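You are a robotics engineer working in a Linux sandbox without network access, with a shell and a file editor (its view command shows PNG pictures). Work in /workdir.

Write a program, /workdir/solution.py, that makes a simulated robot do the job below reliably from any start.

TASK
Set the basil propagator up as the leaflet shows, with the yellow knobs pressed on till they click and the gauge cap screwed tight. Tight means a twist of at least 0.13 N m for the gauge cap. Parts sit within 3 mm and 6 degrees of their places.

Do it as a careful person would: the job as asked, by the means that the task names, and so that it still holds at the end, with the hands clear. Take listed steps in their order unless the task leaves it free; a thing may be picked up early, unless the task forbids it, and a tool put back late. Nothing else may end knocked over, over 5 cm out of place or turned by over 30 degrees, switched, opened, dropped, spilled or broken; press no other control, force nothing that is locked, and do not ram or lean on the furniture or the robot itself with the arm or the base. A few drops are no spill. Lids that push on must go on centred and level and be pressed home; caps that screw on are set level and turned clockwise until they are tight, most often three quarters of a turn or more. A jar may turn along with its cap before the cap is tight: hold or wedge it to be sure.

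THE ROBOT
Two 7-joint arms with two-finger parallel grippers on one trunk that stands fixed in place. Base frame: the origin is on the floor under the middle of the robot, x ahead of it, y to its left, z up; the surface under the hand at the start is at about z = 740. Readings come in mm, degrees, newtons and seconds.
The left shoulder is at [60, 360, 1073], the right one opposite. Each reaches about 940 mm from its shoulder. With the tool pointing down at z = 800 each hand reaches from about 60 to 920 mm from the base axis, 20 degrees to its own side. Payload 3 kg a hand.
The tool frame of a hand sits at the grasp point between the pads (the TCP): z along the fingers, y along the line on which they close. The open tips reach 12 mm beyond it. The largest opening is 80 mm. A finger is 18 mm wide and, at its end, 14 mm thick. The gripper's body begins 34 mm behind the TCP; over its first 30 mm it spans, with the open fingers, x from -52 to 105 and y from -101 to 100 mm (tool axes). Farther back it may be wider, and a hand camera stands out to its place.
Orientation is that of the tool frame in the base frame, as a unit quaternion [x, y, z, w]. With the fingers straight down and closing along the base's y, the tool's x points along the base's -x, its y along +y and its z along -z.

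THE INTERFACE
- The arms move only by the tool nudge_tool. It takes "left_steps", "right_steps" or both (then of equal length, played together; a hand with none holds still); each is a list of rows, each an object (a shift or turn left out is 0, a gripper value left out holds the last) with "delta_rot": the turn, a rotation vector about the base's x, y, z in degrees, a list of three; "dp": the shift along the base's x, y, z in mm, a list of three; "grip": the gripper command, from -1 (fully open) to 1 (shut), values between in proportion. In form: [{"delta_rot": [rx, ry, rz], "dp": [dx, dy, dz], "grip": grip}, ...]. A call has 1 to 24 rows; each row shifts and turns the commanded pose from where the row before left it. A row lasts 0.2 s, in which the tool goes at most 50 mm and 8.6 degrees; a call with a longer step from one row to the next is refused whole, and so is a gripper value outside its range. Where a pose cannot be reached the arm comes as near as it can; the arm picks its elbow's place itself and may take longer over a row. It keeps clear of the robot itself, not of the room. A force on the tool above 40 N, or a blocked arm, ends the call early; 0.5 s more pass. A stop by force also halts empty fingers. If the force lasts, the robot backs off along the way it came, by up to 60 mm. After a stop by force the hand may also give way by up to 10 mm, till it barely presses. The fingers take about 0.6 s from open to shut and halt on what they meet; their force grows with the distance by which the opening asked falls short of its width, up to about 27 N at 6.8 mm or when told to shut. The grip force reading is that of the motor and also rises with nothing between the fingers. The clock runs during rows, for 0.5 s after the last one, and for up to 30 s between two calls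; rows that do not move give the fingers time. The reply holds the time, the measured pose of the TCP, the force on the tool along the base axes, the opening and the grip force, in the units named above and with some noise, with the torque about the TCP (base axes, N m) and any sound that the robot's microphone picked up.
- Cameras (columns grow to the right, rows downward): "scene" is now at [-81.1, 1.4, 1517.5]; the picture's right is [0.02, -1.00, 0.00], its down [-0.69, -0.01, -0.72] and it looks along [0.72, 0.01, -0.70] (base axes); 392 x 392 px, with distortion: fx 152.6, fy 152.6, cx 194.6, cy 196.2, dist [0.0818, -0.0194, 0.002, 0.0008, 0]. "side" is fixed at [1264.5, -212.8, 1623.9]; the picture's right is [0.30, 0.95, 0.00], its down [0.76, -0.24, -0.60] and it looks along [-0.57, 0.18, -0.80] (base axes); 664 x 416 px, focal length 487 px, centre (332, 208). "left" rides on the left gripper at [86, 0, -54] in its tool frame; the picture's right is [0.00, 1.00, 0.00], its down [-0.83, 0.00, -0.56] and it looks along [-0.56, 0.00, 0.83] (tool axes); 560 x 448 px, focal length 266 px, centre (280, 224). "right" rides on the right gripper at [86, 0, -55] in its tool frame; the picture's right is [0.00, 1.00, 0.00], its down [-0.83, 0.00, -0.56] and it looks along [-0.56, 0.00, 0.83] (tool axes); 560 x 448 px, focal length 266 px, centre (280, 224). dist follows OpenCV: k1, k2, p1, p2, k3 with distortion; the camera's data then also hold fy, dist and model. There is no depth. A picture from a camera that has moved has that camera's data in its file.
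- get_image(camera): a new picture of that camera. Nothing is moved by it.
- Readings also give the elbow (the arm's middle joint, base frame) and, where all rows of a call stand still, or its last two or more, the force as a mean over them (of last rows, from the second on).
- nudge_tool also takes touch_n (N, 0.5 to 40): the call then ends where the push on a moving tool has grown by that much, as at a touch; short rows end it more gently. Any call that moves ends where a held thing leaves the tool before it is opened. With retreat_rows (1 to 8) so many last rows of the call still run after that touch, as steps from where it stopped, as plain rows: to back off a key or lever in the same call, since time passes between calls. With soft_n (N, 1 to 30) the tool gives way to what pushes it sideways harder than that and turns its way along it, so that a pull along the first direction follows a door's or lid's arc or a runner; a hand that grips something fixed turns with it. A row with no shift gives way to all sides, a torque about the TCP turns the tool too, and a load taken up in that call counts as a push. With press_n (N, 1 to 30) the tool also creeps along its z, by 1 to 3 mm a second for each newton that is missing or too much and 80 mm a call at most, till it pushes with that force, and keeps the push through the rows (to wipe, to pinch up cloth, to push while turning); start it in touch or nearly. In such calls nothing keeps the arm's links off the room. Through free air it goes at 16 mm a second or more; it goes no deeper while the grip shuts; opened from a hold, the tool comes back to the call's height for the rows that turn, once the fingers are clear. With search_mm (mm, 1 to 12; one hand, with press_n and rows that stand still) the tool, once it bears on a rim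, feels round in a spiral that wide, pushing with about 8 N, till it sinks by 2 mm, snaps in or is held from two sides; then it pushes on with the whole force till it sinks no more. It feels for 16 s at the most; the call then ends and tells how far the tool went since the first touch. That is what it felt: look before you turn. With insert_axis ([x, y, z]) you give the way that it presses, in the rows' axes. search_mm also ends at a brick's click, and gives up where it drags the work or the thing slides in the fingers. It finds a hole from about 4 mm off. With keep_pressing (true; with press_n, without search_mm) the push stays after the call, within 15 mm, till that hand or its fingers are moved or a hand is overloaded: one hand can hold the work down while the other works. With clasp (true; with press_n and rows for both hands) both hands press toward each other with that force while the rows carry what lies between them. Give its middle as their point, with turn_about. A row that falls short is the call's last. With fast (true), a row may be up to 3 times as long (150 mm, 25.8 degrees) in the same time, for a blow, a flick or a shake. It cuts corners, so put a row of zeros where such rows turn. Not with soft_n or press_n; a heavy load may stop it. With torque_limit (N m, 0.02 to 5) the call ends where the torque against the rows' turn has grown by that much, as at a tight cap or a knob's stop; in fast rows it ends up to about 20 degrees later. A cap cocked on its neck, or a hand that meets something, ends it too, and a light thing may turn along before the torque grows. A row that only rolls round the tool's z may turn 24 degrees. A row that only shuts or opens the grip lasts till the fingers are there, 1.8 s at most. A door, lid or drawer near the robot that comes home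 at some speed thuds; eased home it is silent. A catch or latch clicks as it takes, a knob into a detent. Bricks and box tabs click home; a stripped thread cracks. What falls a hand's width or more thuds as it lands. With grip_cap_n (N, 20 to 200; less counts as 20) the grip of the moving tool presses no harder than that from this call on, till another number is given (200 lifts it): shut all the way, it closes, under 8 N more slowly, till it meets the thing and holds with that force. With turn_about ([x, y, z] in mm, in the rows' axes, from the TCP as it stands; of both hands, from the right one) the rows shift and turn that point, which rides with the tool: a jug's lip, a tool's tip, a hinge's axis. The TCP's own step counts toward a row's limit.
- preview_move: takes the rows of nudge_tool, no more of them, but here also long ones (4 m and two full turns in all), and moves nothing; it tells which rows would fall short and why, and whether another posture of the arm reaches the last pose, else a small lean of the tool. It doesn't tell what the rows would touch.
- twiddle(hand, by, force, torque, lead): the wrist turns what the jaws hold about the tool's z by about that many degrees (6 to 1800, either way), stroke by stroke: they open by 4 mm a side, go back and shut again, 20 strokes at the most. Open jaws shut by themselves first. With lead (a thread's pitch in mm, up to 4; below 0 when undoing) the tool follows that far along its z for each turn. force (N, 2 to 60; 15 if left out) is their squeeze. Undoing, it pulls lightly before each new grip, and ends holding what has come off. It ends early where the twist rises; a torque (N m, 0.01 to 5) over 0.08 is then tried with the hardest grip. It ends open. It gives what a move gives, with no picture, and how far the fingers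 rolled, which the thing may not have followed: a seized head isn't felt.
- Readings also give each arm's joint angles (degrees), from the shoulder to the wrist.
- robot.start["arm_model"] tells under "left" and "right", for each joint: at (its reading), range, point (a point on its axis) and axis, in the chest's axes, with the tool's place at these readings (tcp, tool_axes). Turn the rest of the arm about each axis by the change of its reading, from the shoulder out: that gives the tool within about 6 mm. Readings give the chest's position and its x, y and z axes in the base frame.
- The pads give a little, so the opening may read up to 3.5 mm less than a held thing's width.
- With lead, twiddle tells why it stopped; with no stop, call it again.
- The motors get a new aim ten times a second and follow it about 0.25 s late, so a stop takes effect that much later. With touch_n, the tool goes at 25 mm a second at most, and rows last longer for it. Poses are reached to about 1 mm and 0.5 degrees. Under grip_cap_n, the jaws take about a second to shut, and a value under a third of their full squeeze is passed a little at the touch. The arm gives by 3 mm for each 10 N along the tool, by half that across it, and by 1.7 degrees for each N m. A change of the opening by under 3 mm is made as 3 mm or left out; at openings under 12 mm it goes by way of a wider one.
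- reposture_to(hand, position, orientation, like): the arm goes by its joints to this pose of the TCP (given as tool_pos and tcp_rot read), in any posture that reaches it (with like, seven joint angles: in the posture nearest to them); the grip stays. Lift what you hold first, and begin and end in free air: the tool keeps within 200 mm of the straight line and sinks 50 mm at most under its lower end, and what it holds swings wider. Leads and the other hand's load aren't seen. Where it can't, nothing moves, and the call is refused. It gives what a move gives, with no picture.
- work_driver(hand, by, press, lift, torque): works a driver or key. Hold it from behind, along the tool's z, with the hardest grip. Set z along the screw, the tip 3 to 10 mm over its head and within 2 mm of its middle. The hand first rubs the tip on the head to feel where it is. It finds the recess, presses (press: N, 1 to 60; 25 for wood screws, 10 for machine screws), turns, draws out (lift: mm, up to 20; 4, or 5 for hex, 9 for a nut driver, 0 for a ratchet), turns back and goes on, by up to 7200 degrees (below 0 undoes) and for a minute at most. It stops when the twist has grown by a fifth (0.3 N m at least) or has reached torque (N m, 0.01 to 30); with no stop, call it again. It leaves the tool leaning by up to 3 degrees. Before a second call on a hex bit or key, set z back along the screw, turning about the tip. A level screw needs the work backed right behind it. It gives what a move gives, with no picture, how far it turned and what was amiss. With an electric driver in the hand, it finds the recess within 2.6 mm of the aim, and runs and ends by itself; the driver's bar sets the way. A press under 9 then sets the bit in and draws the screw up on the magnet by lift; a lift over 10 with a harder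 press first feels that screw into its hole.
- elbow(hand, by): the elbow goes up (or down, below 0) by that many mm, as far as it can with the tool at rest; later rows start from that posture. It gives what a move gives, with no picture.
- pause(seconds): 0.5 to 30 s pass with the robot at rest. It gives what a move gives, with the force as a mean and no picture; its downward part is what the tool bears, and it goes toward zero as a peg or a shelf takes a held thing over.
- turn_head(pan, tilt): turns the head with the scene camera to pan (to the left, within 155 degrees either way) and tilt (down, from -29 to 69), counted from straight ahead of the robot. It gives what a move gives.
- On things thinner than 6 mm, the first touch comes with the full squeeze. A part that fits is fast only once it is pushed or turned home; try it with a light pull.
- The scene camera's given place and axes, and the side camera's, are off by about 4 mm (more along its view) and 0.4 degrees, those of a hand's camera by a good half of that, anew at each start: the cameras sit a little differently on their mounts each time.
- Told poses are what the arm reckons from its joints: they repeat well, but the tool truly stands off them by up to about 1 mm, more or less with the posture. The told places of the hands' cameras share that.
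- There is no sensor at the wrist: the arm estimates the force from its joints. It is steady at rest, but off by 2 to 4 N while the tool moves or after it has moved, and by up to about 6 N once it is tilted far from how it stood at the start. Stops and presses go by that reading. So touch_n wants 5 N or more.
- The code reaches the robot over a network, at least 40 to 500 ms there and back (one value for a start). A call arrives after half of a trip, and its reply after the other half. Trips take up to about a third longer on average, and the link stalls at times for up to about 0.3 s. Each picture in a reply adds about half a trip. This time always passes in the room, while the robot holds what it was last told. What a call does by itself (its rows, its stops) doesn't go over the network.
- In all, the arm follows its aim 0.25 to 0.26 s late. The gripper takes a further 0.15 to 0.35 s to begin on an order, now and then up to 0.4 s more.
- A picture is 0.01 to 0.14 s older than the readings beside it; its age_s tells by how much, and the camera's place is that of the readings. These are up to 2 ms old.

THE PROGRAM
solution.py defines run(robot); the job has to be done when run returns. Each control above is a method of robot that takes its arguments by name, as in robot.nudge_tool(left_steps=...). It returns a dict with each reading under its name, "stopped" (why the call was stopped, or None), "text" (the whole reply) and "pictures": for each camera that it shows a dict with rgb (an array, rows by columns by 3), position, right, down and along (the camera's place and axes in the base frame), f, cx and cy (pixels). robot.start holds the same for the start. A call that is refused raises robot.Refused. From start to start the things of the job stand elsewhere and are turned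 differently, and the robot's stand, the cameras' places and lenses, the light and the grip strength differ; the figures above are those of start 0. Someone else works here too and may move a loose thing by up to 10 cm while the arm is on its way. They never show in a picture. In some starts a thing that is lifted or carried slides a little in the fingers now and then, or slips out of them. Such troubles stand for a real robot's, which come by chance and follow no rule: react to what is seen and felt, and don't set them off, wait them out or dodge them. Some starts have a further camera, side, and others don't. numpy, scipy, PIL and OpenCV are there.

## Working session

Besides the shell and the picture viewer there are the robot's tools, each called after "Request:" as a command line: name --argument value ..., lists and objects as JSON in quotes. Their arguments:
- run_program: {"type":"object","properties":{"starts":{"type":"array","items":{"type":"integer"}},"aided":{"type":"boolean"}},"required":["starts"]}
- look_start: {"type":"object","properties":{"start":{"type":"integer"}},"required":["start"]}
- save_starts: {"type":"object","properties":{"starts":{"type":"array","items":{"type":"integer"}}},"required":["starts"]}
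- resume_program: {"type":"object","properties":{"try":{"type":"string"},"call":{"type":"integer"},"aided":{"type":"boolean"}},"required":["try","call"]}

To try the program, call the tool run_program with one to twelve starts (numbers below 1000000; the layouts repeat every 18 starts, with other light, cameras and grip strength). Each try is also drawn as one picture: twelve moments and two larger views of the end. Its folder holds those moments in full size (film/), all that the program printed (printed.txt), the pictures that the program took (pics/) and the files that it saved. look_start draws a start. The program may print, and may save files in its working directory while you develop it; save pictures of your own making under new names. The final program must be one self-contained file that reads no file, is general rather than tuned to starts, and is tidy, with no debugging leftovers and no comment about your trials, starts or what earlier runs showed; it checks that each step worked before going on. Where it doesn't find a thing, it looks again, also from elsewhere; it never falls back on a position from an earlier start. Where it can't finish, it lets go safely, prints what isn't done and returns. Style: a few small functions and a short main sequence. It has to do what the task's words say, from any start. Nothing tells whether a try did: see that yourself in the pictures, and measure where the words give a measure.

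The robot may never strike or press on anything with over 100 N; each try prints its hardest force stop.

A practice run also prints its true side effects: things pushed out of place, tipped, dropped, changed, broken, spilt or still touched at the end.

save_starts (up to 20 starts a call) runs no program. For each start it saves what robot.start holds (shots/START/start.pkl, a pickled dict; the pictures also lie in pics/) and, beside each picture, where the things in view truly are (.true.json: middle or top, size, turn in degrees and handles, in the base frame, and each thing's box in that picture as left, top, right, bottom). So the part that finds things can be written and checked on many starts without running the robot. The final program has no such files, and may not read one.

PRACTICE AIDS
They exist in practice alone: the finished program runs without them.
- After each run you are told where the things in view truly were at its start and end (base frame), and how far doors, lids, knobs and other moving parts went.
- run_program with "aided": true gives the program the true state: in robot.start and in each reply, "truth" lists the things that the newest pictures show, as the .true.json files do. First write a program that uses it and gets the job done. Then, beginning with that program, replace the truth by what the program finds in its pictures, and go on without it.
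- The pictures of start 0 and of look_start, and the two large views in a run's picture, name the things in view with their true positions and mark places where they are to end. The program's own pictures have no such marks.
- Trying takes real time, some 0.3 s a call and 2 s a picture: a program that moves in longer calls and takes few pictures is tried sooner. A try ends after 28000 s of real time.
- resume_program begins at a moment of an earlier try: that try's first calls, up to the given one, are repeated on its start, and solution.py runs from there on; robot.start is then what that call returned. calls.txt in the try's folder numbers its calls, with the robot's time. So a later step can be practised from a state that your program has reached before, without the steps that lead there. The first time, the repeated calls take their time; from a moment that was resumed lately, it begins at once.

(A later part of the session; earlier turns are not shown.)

Request:
run_program --starts '[306,307,308,309,310,311,312,313,314,315,316,317]'

```text
start 306: the program ran to its end; ended at 1387 s after 837 calls; force stops 0; side effects: none; picture: runs/036_start306/film.png
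truly, at the start (base frame, mm): propagator tank middle [698.0, -28.0, 778.0], turned -175.0 degrees; planting deck middle [670.0, 291.0, 758.0], turned -90.0 degrees; level float middle [850.0, 341.0, 796.0], turned -90.0 degrees; seedling pot middle [633.0, -224.0, 766.0], turned -89.0 degrees; basil seedling middle [635.0, -306.0, 780.0], turned -179.0 degrees; clear dome middle [637.0, -391.0, 776.0], turned -89.0 degrees; seedling pot middle [711.0, -223.0, 766.0], turned -89.0 degrees; basil seedling middle [713.0, -305.0, 780.0], turned -144.0 degrees; clear dome middle [715.0, -390.0, 776.0], turned -89.0 degrees; seedling pot middle [789.0, -221.0, 766.0], turned -89.0 degrees; basil seedling middle [791.0, -303.0, 780.0], turned -109.0 degrees; clear dome middle [792.0, -388.0, 776.0], turned -89.0 degrees; seedling pot middle [867.0, -219.0, 766.0], turned -89.0 degrees; basil seedling middle [869.0, -301.0, 780.0], turned -74.0 degrees; clear dome middle [870.0, -386.0, 776.0], turned -89.0 degrees; locking knob middle [813.0, 418.0, 751.0], turned -135.0 degrees
truly, at the end (base frame, mm): propagator tank middle [648.0, 5.0, 778.0], turned -90.0 degrees; planting deck middle [648.0, 6.0, 814.0], turned -90.0 degrees; level float middle [649.0, 6.0, 793.0], turned -130.0 degrees; seedling pot middle [690.0, 58.0, 794.0], turned -38.0 degrees; basil seedling middle [689.0, 58.0, 811.0], turned -170.0 degrees; clear dome middle [607.0, 58.0, 838.0], turned -48.0 degrees; seedling pot middle [689.0, -48.0, 794.0], turned -115.0 degrees; basil seedling middle [689.0, -48.0, 811.0], turned -162.0 degrees; clear dome middle [690.0, -48.0, 838.0], turned -60.0 degrees; seedling pot middle [607.0, 59.0, 794.0], turned -172.0 degrees; basil seedling middle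 [607.0, 59.0, 811.0], turned -26.0 degrees; clear dome middle [691.0, 59.0, 838.0], turned -53.0 degrees; seedling pot middle [606.0, -47.0, 794.0], turned -68.0 degrees; basil seedling middle [607.0, -47.0, 811.0], turned -69.0 degrees; clear dome middle [607.0, -47.0, 838.0], turned -58.0 degrees; locking knob middle [579.0, -97.0, 814.0], turned -169.0 degrees
The propagator is set up.

start 307: the program ran to its end; ended at 1150 s after 728 calls; force stops 0; side effects: none; picture: runs/036_start307/film.png
truly, at the start (base frame, mm): propagator tank middle [761.0, -55.0, 778.0], turned -9.0 degrees; planting deck middle [649.0, 241.0, 758.0], turned -88.0 degrees; level float middle [827.0, 298.0, 796.0], turned -88.0 degrees; seedling pot middle [630.0, -281.0, 766.0], turned -90.0 degrees; basil seedling middle [630.0, -363.0, 780.0], turned -180.0 degrees; clear dome middle [631.0, -448.0, 776.0], turned -90.0 degrees; seedling pot middle [708.0, -281.0, 766.0], turned -90.0 degrees; basil seedling middle [708.0, -363.0, 780.0], turned -145.0 degrees; clear dome middle [709.0, -448.0, 776.0], turned -90.0 degrees; seedling pot middle [786.0, -281.0, 766.0], turned -90.0 degrees; basil seedling middle [786.0, -363.0, 780.0], turned -110.0 degrees; clear dome middle [787.0, -448.0, 776.0], turned -90.0 degrees; seedling pot middle [864.0, -281.0, 766.0], turned -90.0 degrees; basil seedling middle [864.0, -363.0, 780.0], turned -75.0 degrees; clear dome middle [865.0, -448.0, 776.0], turned -90.0 degrees; locking knob middle [804.0, 356.0, 751.0], turned 156.0 degrees
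truly, at the end (base frame, mm): propagator tank middle [622.0, -37.0, 778.0], turned 90.0 degrees; planting deck middle [622.0, -36.0, 814.0], turned -89.0 degrees; level float middle [621.0, -37.0, 793.0], turned -119.0 degrees; seedling pot middle [664.0, 18.0, 794.0], turned -26.0 degrees; basil seedling middle [582.0, 18.0, 811.0], turned -94.0 degrees; clear dome middle [582.0, 17.0, 838.0], turned -45.0 degrees; seedling pot middle [664.0, -89.0, 794.0], turned -113.0 degrees; basil seedling middle [664.0, -89.0, 811.0], turned -160.0 degrees; clear dome middle [664.0, -89.0, 838.0], turned -57.0 degrees; seedling pot middle [582.0, 17.0, 794.0], turned -1.0 degrees; basil seedling middle [664.0, 18.0, 811.0], turned -98.0 degrees; clear dome middle [664.0, 17.0, 838.0], turned -51.0 degrees; seedling pot middle [581.0, -90.0, 794.0], turned -68.0 degrees; basil seedling middle [581.0, -91.0, 811.0], turned -67.0 degrees; clear dome middle [581.0, -90.0, 838.0], turned -57.0 degrees; locking knob middle [690.0, 67.0, 814.0], turned 59.0 degrees
The propagator is set up.

start 308: the program ran to its end; ended at 1245 s after 694 calls; force stops 0; side effects: none; picture: runs/036_start308/film.png
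truly, at the start (base frame, mm): propagator tank middle [726.0, -75.0, 778.0], turned -168.0 degrees; planting deck middle [663.0, 237.0, 758.0], turned -89.0 degrees; level float middle [842.0, 289.0, 796.0], turned -89.0 degrees; seedling pot middle [623.0, -261.0, 766.0], turned -93.0 degrees; basil seedling middle [619.0, -343.0, 780.0], turned 177.0 degrees; clear dome middle [615.0, -428.0, 776.0], turned -93.0 degrees; seedling pot middle [701.0, -265.0, 766.0], turned -93.0 degrees; basil seedling middle [697.0, -347.0, 780.0], turned -148.0 degrees; clear dome middle [693.0, -432.0, 776.0], turned -93.0 degrees; seedling pot middle [779.0, -268.0, 766.0], turned -93.0 degrees; basil seedling middle [775.0, -350.0, 780.0], turned -113.0 degrees; clear dome middle [771.0, -435.0, 776.0], turned -93.0 degrees; seedling pot middle [857.0, -272.0, 766.0], turned -93.0 degrees; basil seedling middle [853.0, -354.0, 780.0], turned -78.0 degrees; clear dome middle [849.0, -439.0, 776.0], turned -93.0 degrees; locking knob middle [784.0, 329.0, 751.0], turned -179.0 degrees
truly, at the end (base frame, mm): propagator tank middle [634.0, -43.0, 778.0], turned -89.0 degrees; planting deck middle [635.0, -44.0, 814.0], turned -89.0 degrees; level float middle [634.0, -43.0, 793.0], turned -119.0 degrees; seedling pot middle [674.0, 9.0, 794.0], turned -22.0 degrees; basil seedling middle [675.0, 10.0, 811.0], turned -164.0 degrees; clear dome middle [595.0, -98.0, 838.0], turned -59.0 degrees; seedling pot middle [678.0, -96.0, 794.0], turned -118.0 degrees; basil seedling middle [678.0, -96.0, 811.0], turned -165.0 degrees; clear dome middle [593.0, 9.0, 838.0], turned -51.0 degrees; seedling pot middle [595.0, -98.0, 794.0], turned -144.0 degrees; basil seedling middle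 [592.0, 8.0, 811.0], turned -19.0 degrees; clear dome middle [678.0, -96.0, 838.0], turned -63.0 degrees; seedling pot middle [593.0, 8.0, 794.0], turned -134.0 degrees; basil seedling middle [596.0, -99.0, 811.0], turned -62.0 degrees; clear dome middle [674.0, 10.0, 838.0], turned -55.0 degrees; locking knob middle [704.0, -144.0, 814.0], turned 147.0 degrees
The propagator is set up.

start 309: the program ran to its end; ended at 1290 s after 775 calls; force stops 0; side effects: none; picture: runs/036_start309/film.png
truly, at the start (base frame, mm): propagator tank middle [770.0, -13.0, 778.0], turned -90.0 degrees; planting deck middle [669.0, 292.0, 758.0], turned -92.0 degrees; level float middle [851.0, 334.0, 796.0], turned -92.0 degrees; seedling pot middle [597.0, -222.0, 766.0], turned -87.0 degrees; basil seedling middle [601.0, -303.0, 780.0], turned -177.0 degrees; clear dome middle [606.0, -388.0, 776.0], turned -87.0 degrees; seedling pot middle [675.0, -218.0, 766.0], turned -87.0 degrees; basil seedling middle [679.0, -299.0, 780.0], turned -142.0 degrees; clear dome middle [684.0, -384.0, 776.0], turned -87.0 degrees; seedling pot middle [753.0, -214.0, 766.0], turned -87.0 degrees; basil seedling middle [757.0, -295.0, 780.0], turned -107.0 degrees; clear dome middle [761.0, -380.0, 776.0], turned -87.0 degrees; seedling pot middle [831.0, -210.0, 766.0], turned -87.0 degrees; basil seedling middle [835.0, -291.0, 780.0], turned -72.0 degrees; clear dome middle [839.0, -376.0, 776.0], turned -87.0 degrees; locking knob middle [800.0, 410.0, 751.0], turned -170.0 degrees
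truly, at the end (base frame, mm): propagator tank middle [623.0, 6.0, 778.0], turned -92.0 degrees; planting deck middle [624.0, 7.0, 814.0], turned -92.0 degrees; level float middle [622.0, 6.0, 793.0], turned -125.0 degrees; seedling pot middle [663.0, -50.0, 794.0], turned -72.0 degrees; basil seedling middle [664.0, -49.0, 811.0], turned 164.0 degrees; clear dome middle [581.0, -46.0, 838.0], turned -53.0 degrees; seedling pot middle [582.0, -45.0, 794.0], turned -148.0 degrees; basil seedling middle [669.0, 58.0, 811.0], turned -134.0 degrees; clear dome middle [586.0, 60.0, 838.0], turned -47.0 degrees; seedling pot middle [586.0, 61.0, 794.0], turned -11.0 degrees; basil seedling middle [586.0, 61.0, 811.0], turned -23.0 degrees; clear dome middle [663.0, -49.0, 838.0], turned -59.0 degrees; seedling pot middle [667.0, 59.0, 794.0], turned -114.0 degrees; basil seedling middle [581.0, -46.0, 811.0], turned -66.0 degrees; clear dome middle [667.0, 58.0, 838.0], turned -51.0 degrees; locking knob middle [560.0, 112.0, 814.0], turned 107.0 degrees
The propagator is set up.

start 310: the program ran to its end; ended at 1730 s after 967 calls; force stops 0; side effects: none; picture: runs/036_start310/film.png
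truly, at the start (base frame, mm): propagator tank middle [745.0, -21.0, 778.0], turned -85.0 degrees; planting deck middle [646.0, 290.0, 758.0], turned 86.0 degrees; level float middle [840.0, 344.0, 796.0], turned -92.0 degrees; seedling pot middle [586.0, -224.0, 766.0], turned -89.0 degrees; basil seedling middle [588.0, -306.0, 780.0], turned -179.0 degrees; clear dome middle [589.0, -391.0, 776.0], turned -89.0 degrees; seedling pot middle [664.0, -223.0, 766.0], turned -89.0 degrees; basil seedling middle [666.0, -305.0, 780.0], turned -144.0 degrees; clear dome middle [667.0, -390.0, 776.0], turned -89.0 degrees; seedling pot middle [742.0, -222.0, 766.0], turned -89.0 degrees; basil seedling middle [744.0, -304.0, 780.0], turned -109.0 degrees; clear dome middle [745.0, -389.0, 776.0], turned -89.0 degrees; seedling pot middle [820.0, -220.0, 766.0], turned -89.0 degrees; basil seedling middle [822.0, -302.0, 780.0], turned -74.0 degrees; clear dome middle [823.0, -387.0, 776.0], turned -89.0 degrees; locking knob middle [774.0, 300.0, 751.0], turned 13.0 degrees
truly, at the end (base frame, mm): propagator tank middle [611.0, 13.0, 778.0], turned -90.0 degrees; planting deck middle [611.0, 13.0, 814.0], turned 90.0 degrees; level float middle [611.0, 13.0, 793.0], turned -139.0 degrees; seedling pot middle [652.0, -41.0, 794.0], turned -66.0 degrees; basil seedling middle [568.0, -41.0, 811.0], turned 164.0 degrees; clear dome middle [569.0, -41.0, 838.0], turned -54.0 degrees; seedling pot middle [570.0, 67.0, 794.0], turned -32.0 degrees; basil seedling middle [653.0, 65.0, 811.0], turned -134.0 degrees; clear dome middle [571.0, 67.0, 838.0], turned -43.0 degrees; seedling pot middle [569.0, -40.0, 794.0], turned -149.0 degrees; basil seedling middle [652.0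, -41.0, 811.0], turned -126.0 degrees; clear dome middle [652.0, -41.0, 838.0], turned -58.0 degrees; seedling pot middle [653.0, 65.0, 794.0], turned -114.0 degrees; basil seedling middle [572.0, 68.0, 811.0], turned 12.0 degrees; clear dome middle [653.0, 65.0, 838.0], turned -51.0 degrees; locking knob middle [678.0, -90.0, 814.0], turned -107.0 degrees
Trouble: the deck is not in the fingers.
Trouble: the knob is not in the fingers.
Trouble: the seedling is not seen in the fingers.
The propagator is set up.

start 311: the program ran to its end; ended at 1972 s after 1096 calls; force stops 0; side effects: none; picture: runs/036_start311/film.png
truly, at the start (base frame, mm): propagator tank middle [779.0, -46.0, 778.0], turned -70.0 degrees; planting deck middle [667.0, 253.0, 758.0], turned -89.0 degrees; level float middle [846.0, 306.0, 796.0], turned -89.0 degrees; seedling pot middle [611.0, -274.0, 766.0], turned -86.0 degrees; basil seedling middle [618.0, -355.0, 780.0], turned -176.0 degrees; clear dome middle [624.0, -440.0, 776.0], turned -86.0 degrees; seedling pot middle [689.0, -268.0, 766.0], turned -86.0 degrees; basil seedling middle [695.0, -349.0, 780.0], turned -141.0 degrees; clear dome middle [702.0, -434.0, 776.0], turned -86.0 degrees; seedling pot middle [767.0, -261.0, 766.0], turned -86.0 degrees; basil seedling middle [773.0, -343.0, 780.0], turned -106.0 degrees; clear dome middle [780.0, -428.0, 776.0], turned -86.0 degrees; seedling pot middle [845.0, -255.0, 766.0], turned -86.0 degrees; basil seedling middle [851.0, -337.0, 780.0], turned -71.0 degrees; clear dome middle [858.0, -422.0, 776.0], turned -86.0 degrees; locking knob middle [874.0, 260.0, 751.0], turned 114.0 degrees
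truly, at the end (base frame, mm): propagator tank middle [643.0, -35.0, 778.0], turned -89.0 degrees; planting deck middle [644.0, -34.0, 814.0], turned -89.0 degrees; level float middle [644.0, -33.0, 793.0], turned -131.0 degrees; seedling pot middle [686.0, -86.0, 794.0], turned -62.0 degrees; basil seedling middle [603.0, -88.0, 811.0], turned 178.0 degrees; clear dome middle [601.0, 19.0, 838.0], turned -41.0 degrees; seedling pot middle [601.0, 19.0, 794.0], turned 3.0 degrees; basil seedling middle [602.0, 18.0, 811.0], turned -47.0 degrees; clear dome middle [687.0, -87.0, 838.0], turned -57.0 degrees; seedling pot middle [602.0, -88.0, 794.0], turned -128.0 degrees; basil seedling middle [687.0, -86.0, 811.0], turned -123.0 degrees; clear dome middle [684.0, 20.0, 838.0], turned -49.0 degrees; seedling pot middle [684.0, 20.0, 794.0], turned -112.0 degrees; basil seedling middle [686.0, 21.0, 811.0], turned -61.0 degrees; clear dome middle [603.0, -88.0, 838.0], turned -54.0 degrees; locking knob middle [574.0, 67.0, 814.0], turned 81.0 degrees
Trouble: the pot is not where it was seen.
Trouble: the seedling is not seen in the fingers.
Trouble: the seedling is not seen in the fingers.
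The propagator is set up.

start 312: the program ran to its end; ended at 1471 s after 836 calls; force stops 0; side effects: none; picture: runs/036_start312/film.png
truly, at the start (base frame, mm): propagator tank middle [694.0, -96.0, 778.0], turned 29.0 degrees; planting deck middle [661.0, 198.0, 758.0], turned -92.0 degrees; level float middle [843.0, 242.0, 796.0], turned -92.0 degrees; seedling pot middle [620.0, -311.0, 766.0], turned -93.0 degrees; basil seedling middle [615.0, -393.0, 780.0], turned 177.0 degrees; clear dome middle [610.0, -478.0, 776.0], turned -93.0 degrees; seedling pot middle [698.0, -316.0, 766.0], turned -93.0 degrees; basil seedling middle [693.0, -398.0, 780.0], turned -148.0 degrees; clear dome middle [688.0, -483.0, 776.0], turned -93.0 degrees; seedling pot middle [776.0, -320.0, 766.0], turned -93.0 degrees; basil seedling middle [771.0, -402.0, 780.0], turned -113.0 degrees; clear dome middle [766.0, -487.0, 776.0], turned -93.0 degrees; seedling pot middle [853.0, -325.0, 766.0], turned -93.0 degrees; basil seedling middle [849.0, -407.0, 780.0], turned -78.0 degrees; clear dome middle [844.0, -491.0, 776.0], turned -93.0 degrees; locking knob middle [793.0, 240.0, 751.0], turned -168.0 degrees
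truly, at the end (base frame, mm): propagator tank middle [640.0, -91.0, 778.0], turned 90.0 degrees; planting deck middle [641.0, -91.0, 814.0], turned -90.0 degrees; level float middle [641.0, -91.0, 793.0], turned -133.0 degrees; seedling pot middle [681.0, -38.0, 794.0], turned -31.0 degrees; basil seedling middle [682.0, -38.0, 811.0], turned -163.0 degrees; clear dome middle [598.0, -144.0, 838.0], turned -57.0 degrees; seedling pot middle [599.0, -37.0, 794.0], turned -66.0 degrees; basil seedling middle [600.0, -144.0, 811.0], turned -133.0 degrees; clear dome middle [598.0, -38.0, 838.0], turned -52.0 degrees; seedling pot middle [599.0, -144.0, 794.0], turned -154.0 degrees; basil seedling middle [601.0, -38.0, 811.0], turned -119.0 degrees; clear dome middle [681.0, -145.0, 838.0], turned -64.0 degrees; seedling pot middle [682.0, -144.0, 794.0], turned -146.0 degrees; basil seedling middle [681.0, -145.0, 811.0], turned -86.0 degrees; clear dome middle [681.0, -38.0, 838.0], turned -56.0 degrees; locking knob middle [708.0, 12.0, 814.0], turned -155.0 degrees
Trouble: the deck is not seen in the fingers.
Trouble: the dome is not where it was seen.
The propagator is set up.

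start 313: the program ran to its end; ended at 1450 s after 826 calls; force stops 0; side effects: none; picture: runs/036_start313/film.png
truly, at the start (base frame, mm): propagator tank middle [716.0, 17.0, 778.0], turned -176.0 degrees; planting deck middle [670.0, 291.0, 758.0], turned -90.0 degrees; level float middle [850.0, 341.0, 796.0], turned -90.0 degrees; seedling pot middle [621.0, -201.0, 766.0], turned -95.0 degrees; basil seedling middle [614.0, -283.0, 780.0], turned 175.0 degrees; clear dome middle [607.0, -368.0, 776.0], turned -95.0 degrees; seedling pot middle [699.0, -208.0, 766.0], turned -95.0 degrees; basil seedling middle [692.0, -290.0, 780.0], turned -150.0 degrees; clear dome middle [685.0, -374.0, 776.0], turned -95.0 degrees; seedling pot middle [777.0, -214.0, 766.0], turned -95.0 degrees; basil seedling middle [770.0, -296.0, 780.0], turned -115.0 degrees; clear dome middle [762.0, -381.0, 776.0], turned -95.0 degrees; seedling pot middle [854.0, -221.0, 766.0], turned -95.0 degrees; basil seedling middle [847.0, -303.0, 780.0], turned -80.0 degrees; clear dome middle [840.0, -387.0, 776.0], turned -95.0 degrees; locking knob middle [882.0, 407.0, 751.0], turned 48.0 degrees
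truly, at the end (base frame, mm): propagator tank middle [646.0, 3.0, 778.0], turned -90.0 degrees; planting deck middle [647.0, 4.0, 814.0], turned -90.0 degrees; level float middle [645.0, 3.0, 793.0], turned -130.0 degrees; seedling pot middle [606.0, -49.0, 794.0], turned -166.0 degrees; basil seedling middle [688.0, 58.0, 811.0], turned 180.0 degrees; clear dome middle [687.0, 58.0, 838.0], turned -60.0 degrees; seedling pot middle [688.0, -50.0, 794.0], turned -171.0 degrees; basil seedling middle [688.0, -49.0, 811.0], turned -170.0 degrees; clear dome middle [687.0, -50.0, 838.0], turned -67.0 degrees; seedling pot middle [606.0, 57.0, 794.0], turned -79.0 degrees; basil seedling middle [606.0, 56.0, 811.0], turned -32.0 degrees; clear dome middle [605.0, 56.0, 838.0], turned -56.0 degrees; seedling pot middle [688.0, 58.0, 794.0], turned -110.0 degrees; basil seedling middle [606.0, -49.0, 811.0], turned -75.0 degrees; clear dome middle [606.0, -49.0, 838.0], turned -66.0 degrees; locking knob middle [577.0, -100.0, 814.0], turned 15.0 degrees
Trouble: the pot is not where it was seen.
The propagator is set up.

start 314: the program ran to its end; ended at 1394 s after 828 calls; force stops 0; side effects: none; picture: runs/036_start314/film.png
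truly, at the start (base frame, mm): propagator tank middle [672.0, -47.0, 778.0], turned -100.0 degrees; planting deck middle [679.0, 243.0, 758.0], turned -89.0 degrees; level float middle [859.0, 295.0, 796.0], turned -89.0 degrees; seedling pot middle [612.0, -275.0, 766.0], turned -91.0 degrees; basil seedling middle [610.0, -357.0, 780.0], turned 179.0 degrees; clear dome middle [608.0, -442.0, 776.0], turned -91.0 degrees; seedling pot middle [690.0, -277.0, 766.0], turned -91.0 degrees; basil seedling middle [688.0, -359.0, 780.0], turned -146.0 degrees; clear dome middle [686.0, -444.0, 776.0], turned -91.0 degrees; seedling pot middle [768.0, -279.0, 766.0], turned -91.0 degrees; basil seedling middle [766.0, -361.0, 780.0], turned -111.0 degrees; clear dome middle [764.0, -446.0, 776.0], turned -91.0 degrees; seedling pot middle [846.0, -281.0, 766.0], turned -91.0 degrees; basil seedling middle [844.0, -363.0, 780.0], turned -76.0 degrees; clear dome middle [842.0, -448.0, 776.0], turned -91.0 degrees; locking knob middle [813.0, 369.0, 751.0], turned -158.0 degrees
truly, at the end (base frame, mm): propagator tank middle [643.0, -43.0, 778.0], turned -90.0 degrees; planting deck middle [644.0, -43.0, 814.0], turned -90.0 degrees; level float middle [644.0, -42.0, 793.0], turned -132.0 degrees; seedling pot middle [686.0, -97.0, 794.0], turned -67.0 degrees; basil seedling middle [685.0, 11.0, 811.0], turned -161.0 degrees; clear dome middle [603.0, -96.0, 838.0], turned -57.0 degrees; seedling pot middle [604.0, 10.0, 794.0], turned -5.0 degrees; basil seedling middle [685.0, -96.0, 811.0], turned -164.0 degrees; clear dome middle [604.0, 11.0, 838.0], turned -50.0 degrees; seedling pot middle [603.0, -96.0, 794.0], turned -148.0 degrees; basil seedling middle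 [604.0, 10.0, 811.0], turned -18.0 degrees; clear dome middle [685.0, -96.0, 838.0], turned -62.0 degrees; seedling pot middle [685.0, 11.0, 794.0], turned -107.0 degrees; basil seedling middle [604.0, -96.0, 811.0], turned -70.0 degrees; clear dome middle [686.0, 10.0, 838.0], turned -55.0 degrees; locking knob middle [711.0, 60.0, 814.0], turned 87.0 degrees
The propagator is set up.

start 315: the program ran to its end; ended at 1285 s after 770 calls; force stops 0; side effects: none; picture: runs/036_start315/film.png
truly, at the start (base frame, mm): propagator tank middle [761.0, -92.0, 778.0], turned -162.0 degrees; planting deck middle [653.0, 192.0, 758.0], turned -88.0 degrees; level float middle [831.0, 248.0, 796.0], turned -88.0 degrees; seedling pot middle [625.0, -309.0, 766.0], turned -94.0 degrees; basil seedling middle [620.0, -391.0, 780.0], turned 176.0 degrees; clear dome middle [615.0, -476.0, 776.0], turned -94.0 degrees; seedling pot middle [703.0, -314.0, 766.0], turned -94.0 degrees; basil seedling middle [698.0, -396.0, 780.0], turned -149.0 degrees; clear dome middle [692.0, -481.0, 776.0], turned -94.0 degrees; seedling pot middle [781.0, -319.0, 766.0], turned -94.0 degrees; basil seedling middle [776.0, -401.0, 780.0], turned -114.0 degrees; clear dome middle [770.0, -485.0, 776.0], turned -94.0 degrees; seedling pot middle [858.0, -324.0, 766.0], turned -94.0 degrees; basil seedling middle [853.0, -405.0, 780.0], turned -79.0 degrees; clear dome middle [848.0, -490.0, 776.0], turned -94.0 degrees; locking knob middle [908.0, 258.0, 747.0], turned 150.0 degrees
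truly, at the end (base frame, mm): propagator tank middle [631.0, -91.0, 778.0], turned -90.0 degrees; planting deck middle [631.0, -92.0, 814.0], turned -90.0 degrees; level float middle [631.0, -92.0, 793.0], turned -108.0 degrees; seedling pot middle [671.0, -38.0, 794.0], turned -30.0 degrees; basil seedling middle [671.0, -37.0, 811.0], turned -163.0 degrees; clear dome middle [589.0, -37.0, 838.0], turned -50.0 degrees; seedling pot middle [672.0, -144.0, 794.0], turned -116.0 degrees; basil seedling middle [672.0, -145.0, 811.0], turned -156.0 degrees; clear dome middle [672.0, -144.0, 838.0], turned -63.0 degrees; seedling pot middle [590.0, -37.0, 794.0], turned -6.0 degrees; basil seedling middle [589.0, -38.0, 811.0], turned -119.0 degrees; clear dome middle [671.0, -37.0, 838.0], turned -56.0 degrees; seedling pot middle [590.0, -143.0, 794.0], turned -63.0 degrees; basil seedling middle [589.0, -144.0, 811.0], turned -63.0 degrees; clear dome middle [590.0, -144.0, 838.0], turned -62.0 degrees; locking knob middle [564.0, 13.0, 814.0], turned 115.0 degrees
The propagator is set up.

start 316: the program ran to its end; ended at 1178 s after 742 calls; force stops 0; side effects: none; picture: runs/036_start316/film.png
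truly, at the start (base frame, mm): propagator tank middle [766.0, 4.0, 778.0], turned -21.0 degrees; planting deck middle [656.0, 297.0, 758.0], turned -92.0 degrees; level float middle [838.0, 340.0, 796.0], turned -92.0 degrees; seedling pot middle [584.0, -217.0, 766.0], turned -90.0 degrees; basil seedling middle [583.0, -299.0, 780.0], turned 180.0 degrees; clear dome middle [583.0, -384.0, 776.0], turned -90.0 degrees; seedling pot middle [662.0, -217.0, 766.0], turned -90.0 degrees; basil seedling middle [661.0, -299.0, 780.0], turned -145.0 degrees; clear dome middle [661.0, -384.0, 776.0], turned -90.0 degrees; seedling pot middle [740.0, -217.0, 766.0], turned -90.0 degrees; basil seedling middle [739.0, -299.0, 780.0], turned -110.0 degrees; clear dome middle [739.0, -384.0, 776.0], turned -90.0 degrees; seedling pot middle [818.0, -217.0, 766.0], turned -90.0 degrees; basil seedling middle [817.0, -299.0, 780.0], turned -75.0 degrees; clear dome middle [817.0, -384.0, 776.0], turned -90.0 degrees; locking knob middle [783.0, 318.0, 751.0], turned -4.0 degrees
truly, at the end (base frame, mm): propagator tank middle [613.0, 8.0, 778.0], turned 89.0 degrees; planting deck middle [614.0, 8.0, 814.0], turned -91.0 degrees; level float middle [613.0, 8.0, 793.0], turned -114.0 degrees; seedling pot middle [654.0, -47.0, 794.0], turned -67.0 degrees; basil seedling middle [654.0, -47.0, 811.0], turned 162.0 degrees; clear dome middle [571.0, -45.0, 838.0], turned -56.0 degrees; seedling pot middle [572.0, -44.0, 794.0], turned -152.0 degrees; basil seedling middle [657.0, 60.0, 811.0], turned -136.0 degrees; clear dome middle [574.0, 62.0, 838.0], turned -48.0 degrees; seedling pot middle [574.0, 62.0, 794.0], turned -13.0 degrees; basil seedling middle [575.0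, 61.0, 811.0], turned -26.0 degrees; clear dome middle [654.0, -47.0, 838.0], turned -60.0 degrees; seedling pot middle [657.0, 59.0, 794.0], turned -116.0 degrees; basil seedling middle [573.0, -44.0, 811.0], turned -69.0 degrees; clear dome middle [657.0, 59.0, 838.0], turned -53.0 degrees; locking knob middle [684.0, 109.0, 814.0], turned -12.0 degrees
The propagator is set up.

start 317: the program ran to its end; ended at 1358 s after 698 calls; force stops 1, the hardest at 40 N; side effects: none; picture: runs/036_start317/film.png
truly, at the start (base frame, mm): propagator tank middle [809.0, -38.0, 778.0], turned -84.0 degrees; planting deck middle [661.0, 251.0, 758.0], turned -93.0 degrees; level float middle [843.0, 292.0, 796.0], turned -93.0 degrees; seedling pot middle [624.0, -266.0, 766.0], turned -84.0 degrees; basil seedling middle [632.0, -347.0, 780.0], turned -174.0 degrees; clear dome middle [641.0, -432.0, 776.0], turned -84.0 degrees; seedling pot middle [701.0, -258.0, 766.0], turned -84.0 degrees; basil seedling middle [710.0, -339.0, 780.0], turned -139.0 degrees; clear dome middle [718.0, -424.0, 776.0], turned -84.0 degrees; seedling pot middle [779.0, -250.0, 766.0], turned -84.0 degrees; basil seedling middle [787.0, -331.0, 780.0], turned -104.0 degrees; clear dome middle [796.0, -416.0, 776.0], turned -84.0 degrees; seedling pot middle [856.0, -242.0, 766.0], turned -84.0 degrees; basil seedling middle [865.0, -323.0, 780.0], turned -69.0 degrees; clear dome middle [873.0, -408.0, 776.0], turned -84.0 degrees; locking knob middle [786.0, 292.0, 751.0], turned 156.0 degrees
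truly, at the end (base frame, mm): propagator tank middle [641.0, -39.0, 778.0], turned -86.0 degrees; planting deck middle [641.0, -40.0, 814.0], turned -86.0 degrees; level float middle [640.0, -38.0, 793.0], turned -118.0 degrees; seedling pot middle [679.0, 16.0, 794.0], turned -24.0 degrees; basil seedling middle [680.0, 16.0, 811.0], turned -154.0 degrees; clear dome middle [596.0, 9.0, 838.0], turned -42.0 degrees; seedling pot middle [597.0, 9.0, 794.0], turned -69.0 degrees; basil seedling middle [597.0, 10.0, 811.0], turned -146.0 degrees; clear dome middle [686.0, -91.0, 838.0], turned -55.0 degrees; seedling pot middle [686.0, -90.0, 794.0], turned -109.0 degrees; basil seedling middle [686.0, -90.0, 811.0], turned -114.0 degrees; clear dome middle [679.0, 16.0, 838.0], turned -48.0 degrees; seedling pot middle [604.0, -96.0, 794.0], turned -57.0 degrees; basil seedling middle [603.0, -97.0, 811.0], turned -55.0 degrees; clear dome middle [604.0, -97.0, 838.0], turned -55.0 degrees; locking knob middle [701.0, 69.0, 814.0], turned 173.0 degrees
Trouble: the left hand was stopped: stopped in row 2 (left hand): the force on the tool passed its limit at 40 N (the readings are from after the stop); the commanded pose is now the measured one.
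The propagator is set up.
```

```bash
cd /workdir; n=$(grep -n "TROUBLE" runs/036_start317/log.txt | head -1 | cut -d: -f1); sed -n "$((n-26)),$((n+22))p" runs/036_start317/log.txt | cut -c1-230; python3 ev.py 036 all; for d in runs/036_start*; do echo -n "$(grep -c -i 'heard.*\(snap\|click\)' $d/log.txt) "; done
```

```text
  look 41 left tcp [571.6  63.7 881. ] yaw -30 lean 0 w 16.8
  fit knob v[41] -> [572.1  64.2 866.4 -29.7   0.4   2.1] d [ 0.4  0.4 -4.6  0.   0.3  1.8] m 0.96 
  fit knob v[41] -> [572.2  64.1 866.2 -29.7   0.5   2.1] d [0.6 0.4 0.2 0.  0.4 1.9] m 0.95 
  fit knob v[41] -> [572.4  64.  866.1 -29.7   0.6   2.2] d [0.7 0.3 4.1 0.  0.5 1.9] m 0.96 
  fit knob v[41] -> [571.7  63.9 855.8 -29.7  -0.2   0.3] d [ 0.   0.2 -2.2  0.  -0.3  0. ] m 0.12 
  fit knob v[41] -> [571.8  63.8 855.3 -29.7  -0.1   0.4] d [ 0.1  0.1  1.3  0.  -0.1  0.2] m 0.12 
in hand [-0.5  0.6 -0.1] [0.5 1.9] 0.96
#211 405.2 nudge l n3  [572.6, 64.0, 845.5] F [-0.2, -0.1, 1.5] Tz 0.18 w 16.8 
  look 42 left tcp [572.8  64.1 845.8] yaw -30 lean 0 w 16.8
  fit knob v[42] -> [573.4  64.6 831.4 -29.9   0.6   1.8] d [ 0.3  0.1 -4.1  0.   0.9  1.9] m 0.96 
  fit knob v[42] -> [573.5  64.5 831.2 -29.9   0.6   1.8] d [0.5 0.  0.7 0.  0.9 1.9] m 0.96 
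  fit knob v[42] -> [573.1  64.5 826.4 -29.9  -0.4  -0.1] d [-0.   0.  -0.1  0.  -0.  -0. ] m 0.00 
  fit knob v[42] -> [572.9  64.4 820.8 -29.9  -0.2  -0.2] d [-0.1 -0.1 -1.7  0.   0.2 -0.2] m 0.10 
  fit knob v[42] -> [573.1  64.4 820.4 -29.9  -0.3  -0. ] d [ 0.1 -0.1  1.9  0.   0.1  0.1] m 0.12 
in hand [-0.4  0.2 -0.7] [0.9 1.9] 0.96
  fit deck v[41, 42] -> [639.1 -38.3 800.   89.8   0.    0. ] d [-0.9  0.3  0.  -0.1  0.   0. ] m 0.93 
  fit stud v[41, 42] -> [572.   65.1 805.    0.    0.    0. ] d [0.6 0.1 0.  0.  0.  0. ] m 0.81 
#214 408.9 nudge l n2  [571.6, 65.5, 833.6] F [0.3, -0.4, 1.3] Tz 0.04 w 16.8 
#215 410.0 nudge l n1  [571.7, 64.3, 835.1] F [0.7, -0.6, 0.0] Tz 0.0 w 16.8 
#216 412.4 nudge l n7 {'touch_n': 6} [571.6, 64.3, 821.0] F [0.0, 0.7, 1.8] Tz 0.05 w 16.8 stopped in row 7 (left hand): the force on the tool changed by as much as was asked; the commanded pose now lies on the row's line, as far 
short [-0.  -0.2  0.7]
#217 414.9 nudge l n8 {'press_n': 15, 'insert_axis': [0, 0, -1]} [572.1, 63.8, 820.8] F [-1.1, 3.6, 14.4] Tz 0.02 w 16.8 
#218 417.4 nudge l n8 {'press_n': 22, 'insert_axis': [0, 0, -1]} [572.2, 63.9, 819.8] F [-3.4, 4.7, 22.1] Tz 0.02 w 16.8 heard: snap
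#219 419.5 nudge l n6 {'press_n': 4, 'insert_axis': [0, 0, -1]} [571.9, 63.8, 819.8] F [4.1, 0.2, 3.4] Tz 0.05 w 16.8 
#220 421.1 nudge l n1  [570.6, 63.9, 818.2] F [0.3, 0.1, 3.8] Tz 0.03 w 27.8 
#221 422.2 nudge l n8  [570.7, 64.1, 818.4] F [1.0, 0.4, 0.5] Tz -0.02 w 27.8 stopped in row 2 (left hand): the force on the tool passed its limit at 40 N (the readings are from after the stop); the commanded pose is now the measu
TROUBLE the left hand was stopped: stopped in row 2 (left hand): the force on the tool passed its limit at 40 N (the readings are from after the stop); the commanded pose is now the measured one 422.2
#222 423.6 nudge l n1  [570.7, 64.0, 818.5] F [0.9, 0.7, 0.6] Tz -0.01 w 38.7 
#223 426.1 nudge l n8  [570.3, 64.4, 909.5] F [0.3, 0.0, 0.7] Tz 0.01 w 38.7 
#224 427.3 nudge l n1  [571.4, 64.3, 910.3] F [-0.8, -0.6, 0.3] Tz -0.02 w 38.7 
  look 43 left tcp [571.3  64.3 910.2] yaw -30 lean 0 w 38.7
  fit deck v[43] -> [639.3 -38.8 800.   89.9   0.    0. ] d [ 0.2 -0.5  0.   0.1  0.   0. ] m 0.99 
  fit knob v[43] -> [572.7  64.1 805.    0.    0.    0. ] d [ 1.2 -0.3  0.   0.   0.   0. ] m 0.98 
INSTALL float (0, 0, -56)
FETCH float [  0.   -5.  -34.6   2.5] [844.5 291.5 745.2   0.    0.    0. ] job005
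#227 432.7 nudge l n1  [571.2, 64.3, 910.3] F [-0.7, -0.5, -0.3] Tz 0.02 w 20.8 
#228 436.7 nudge l n15  [844.4, 291.8, 909.8] F [0.7, -0.5, 1.0] Tz 0.02 w 20.8 
  look 44 left tcp [844.4 291.7 910.2] yaw -95 lean 0 w 20.8
  fit float v[44] -> [843.7 291.2 745.2   0.    0.    0. ] d [-0.8 -0.3  0.   0.   0.   0. ] m 0.80 
#231 444.1 nudge l n20  [844.4, 291.5, 910.2] F [1.4, -0.8, 0.0] Tz 0.09 w 20.8 
#232 445.2 nudge l n1  [844.0, 291.5, 888.5] F [-0.8, 0.1, 1.4] Tz 0.11 w 20.8 
  look 45 left tcp [843.7 291.2 888. ] yaw -5 lean 0 w 20.8
  fit float v[44, 45] -> [843.7 291.7 745.9   0.    0.    0. ] d [0.  0.5 0.8 0.  0.  0. ] m 0.79 
  fit float v[45] -> [843.7 291.7 745.9   0.    0.    0. ] d [-0.1  0.   0.   0.   0.   0. ] m 0.79 
#235 449.3 nudge l n4  [843.4, 291.9, 862.9] F [0.1, -1.4, 1.6] Tz 0.04 w 20.8 
#236 451.2 nudge l n4 {'touch_n': 6} [843.6, 291.8, 844.5] F [0.8, -0.5, 2.1] Tz 0.07 w 20.8 
cramped False short 0.05408519215541219
#237 452.7 nudge l n1  [843.7, 291.8, 844.8] F [0.6, -0.2, 2.3] Tz 0.07 w 10.2 
held 10.2 41.8
306 knob F(813,418 t0 l0 y-6 g13)@262 P(m39 616,336 y-12 l0) F(616,338 t0 l0 y-2 g27)@297 
306 knob F(float 852,342 t0 l0 y-1 g50)@378 P(m38 615,382 y-8 l0) F(gauge cap 851,242 t0 l6 y-8 g20)@414 P(m39 616,246 y-2 l6) F(848,287 t0 l0 y35 g8)@449 
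307 knob F(849,367 t0 l0 y20 g10)@311 P(m40 593,284 y22 l0) F(591,285 t0 l0 y-8 g41)@346 
309 knob F(802,409 t0 l0 y84 g27)@336 P(m39 618,340 y28 l0) F(621,338 t0 l0 y-2 g41)@371 
310 knob F(777,205 t0 l0 y-12 g14)@221 T:is not in the fingers F(772,299 t0 l0 y85 g15)@270 
310 knob F(828,416 t0 l0 y-96 g7)@392 P(m39 604,345 y-152 l0) F(603,345 t0 l0 y-2 g27)@428 
310 seedling F(587,-307 t0 l0 y6 g14)@929 T:is not seen in the fingers P(m39 588,-220 y-15 l0) F(743,-304 t0 l0 y5 g14)@1014 
310 seedling F(594,-279 t88 l-40 y75 g12)@1129 P(m32 588,-221 y65 l32) F(586,-222 t0 l0 y15 g12)@1180 
311 knob F(float 849,305 t0 l0 y-4 g50)@320 P(m39 612,342 y-12 l0) F(gauge cap 848,205 t0 l6 y-11 g28)@356 P(m39 614,207 y-5 l6) F(875,259 t0 l12 y-7 g5)@391 P(m37 749,209 y-22 l12) F(747,210 t0 l0 y-12 g17)@426 
311 pot F(768,-262 t0 l0 y78 g9)@798 T:is not where it was seen F(839,-273 t0 l0 y56 g9)@841 
311 seedling F(851,-338 t0 l0 y2 g14)@888 T:is not seen in the fingers P(m36 615,-269 y-41 l0) 
311 seedling F(618,-356 t0 l0 y0 g11)@1139 T:is not seen in the fingers P(m39 613,-268 y-1 l0) F(621,-367 t48 l-5 y105 g12)@1265 P(m37 617,-310 y95 l-50) F(617,-312 t0 l0 y5 g11)@1314 
312 knob F(float 845,240 t0 l0 y-9 g50)@374 P(m39 610,290 y-17 l0) F(850,191 t0 l18 y-52 g4)@413 P(m39 604,156 y-51 l18) F(603,155 t0 l0 y-21 g23)@449 
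312 dome F(609,-478 t0 l0 y-12 g9)@1212 T:is not where it was seen F(688,-458 t0 l0 y-9 g9)@1247 
313 knob F(float 852,341 t0 l0 y-1 g50)@261 P(m39 616,381 y-8 l0) F(882,406 t0 l12 y3 g19)@296 P(m39 616,246 y-2 l12) F(616,246 t0 l0 y-12 g24)@333 
313 knob F(gauge cap 850,241 t0 l6 y-9 g45)@382 P(m39 615,246 y-2 l6) F(909,293 t0 l23 y-4 g8)@418 
313 pot F(623,-201 t0 l0 y-44 g12)@620 T:is not where it was seen F(855,-222 t0 l6 y40 g11)@666 
314 knob F(float 860,296 t0 l6 y-5 g50)@342 P(m39 613,333 y-13 l6) F(887,348 t0 l12 y-1 g8)@377 P(m39 615,198 y-6 l12) F(614,199 t0 l0 y-16 g22)@412 
315 knob F(float 830,247 t0 l0 y-8 g50)@326 P(m39 594,280 y1 l0) F(903,258 t0 l23 y3 g14)@361 
316 knob F(float 841,341 t0 l0 y-1 g50)@307 P(m39 602,300 y4 l0) F(904,345 t0 l18 y-1 g8)@342 
317 knob F(831,361 t0 l0 y-90 g6)@314 FORCE T:the left hand was stopped: stopped in row 2 (left hand): the force on the tool passed its limit at 40 N (the readings are from after the stop); the commanded pose is now the measured one 
4 4 4 4 4 4 4 4 4 4 4 4 
```

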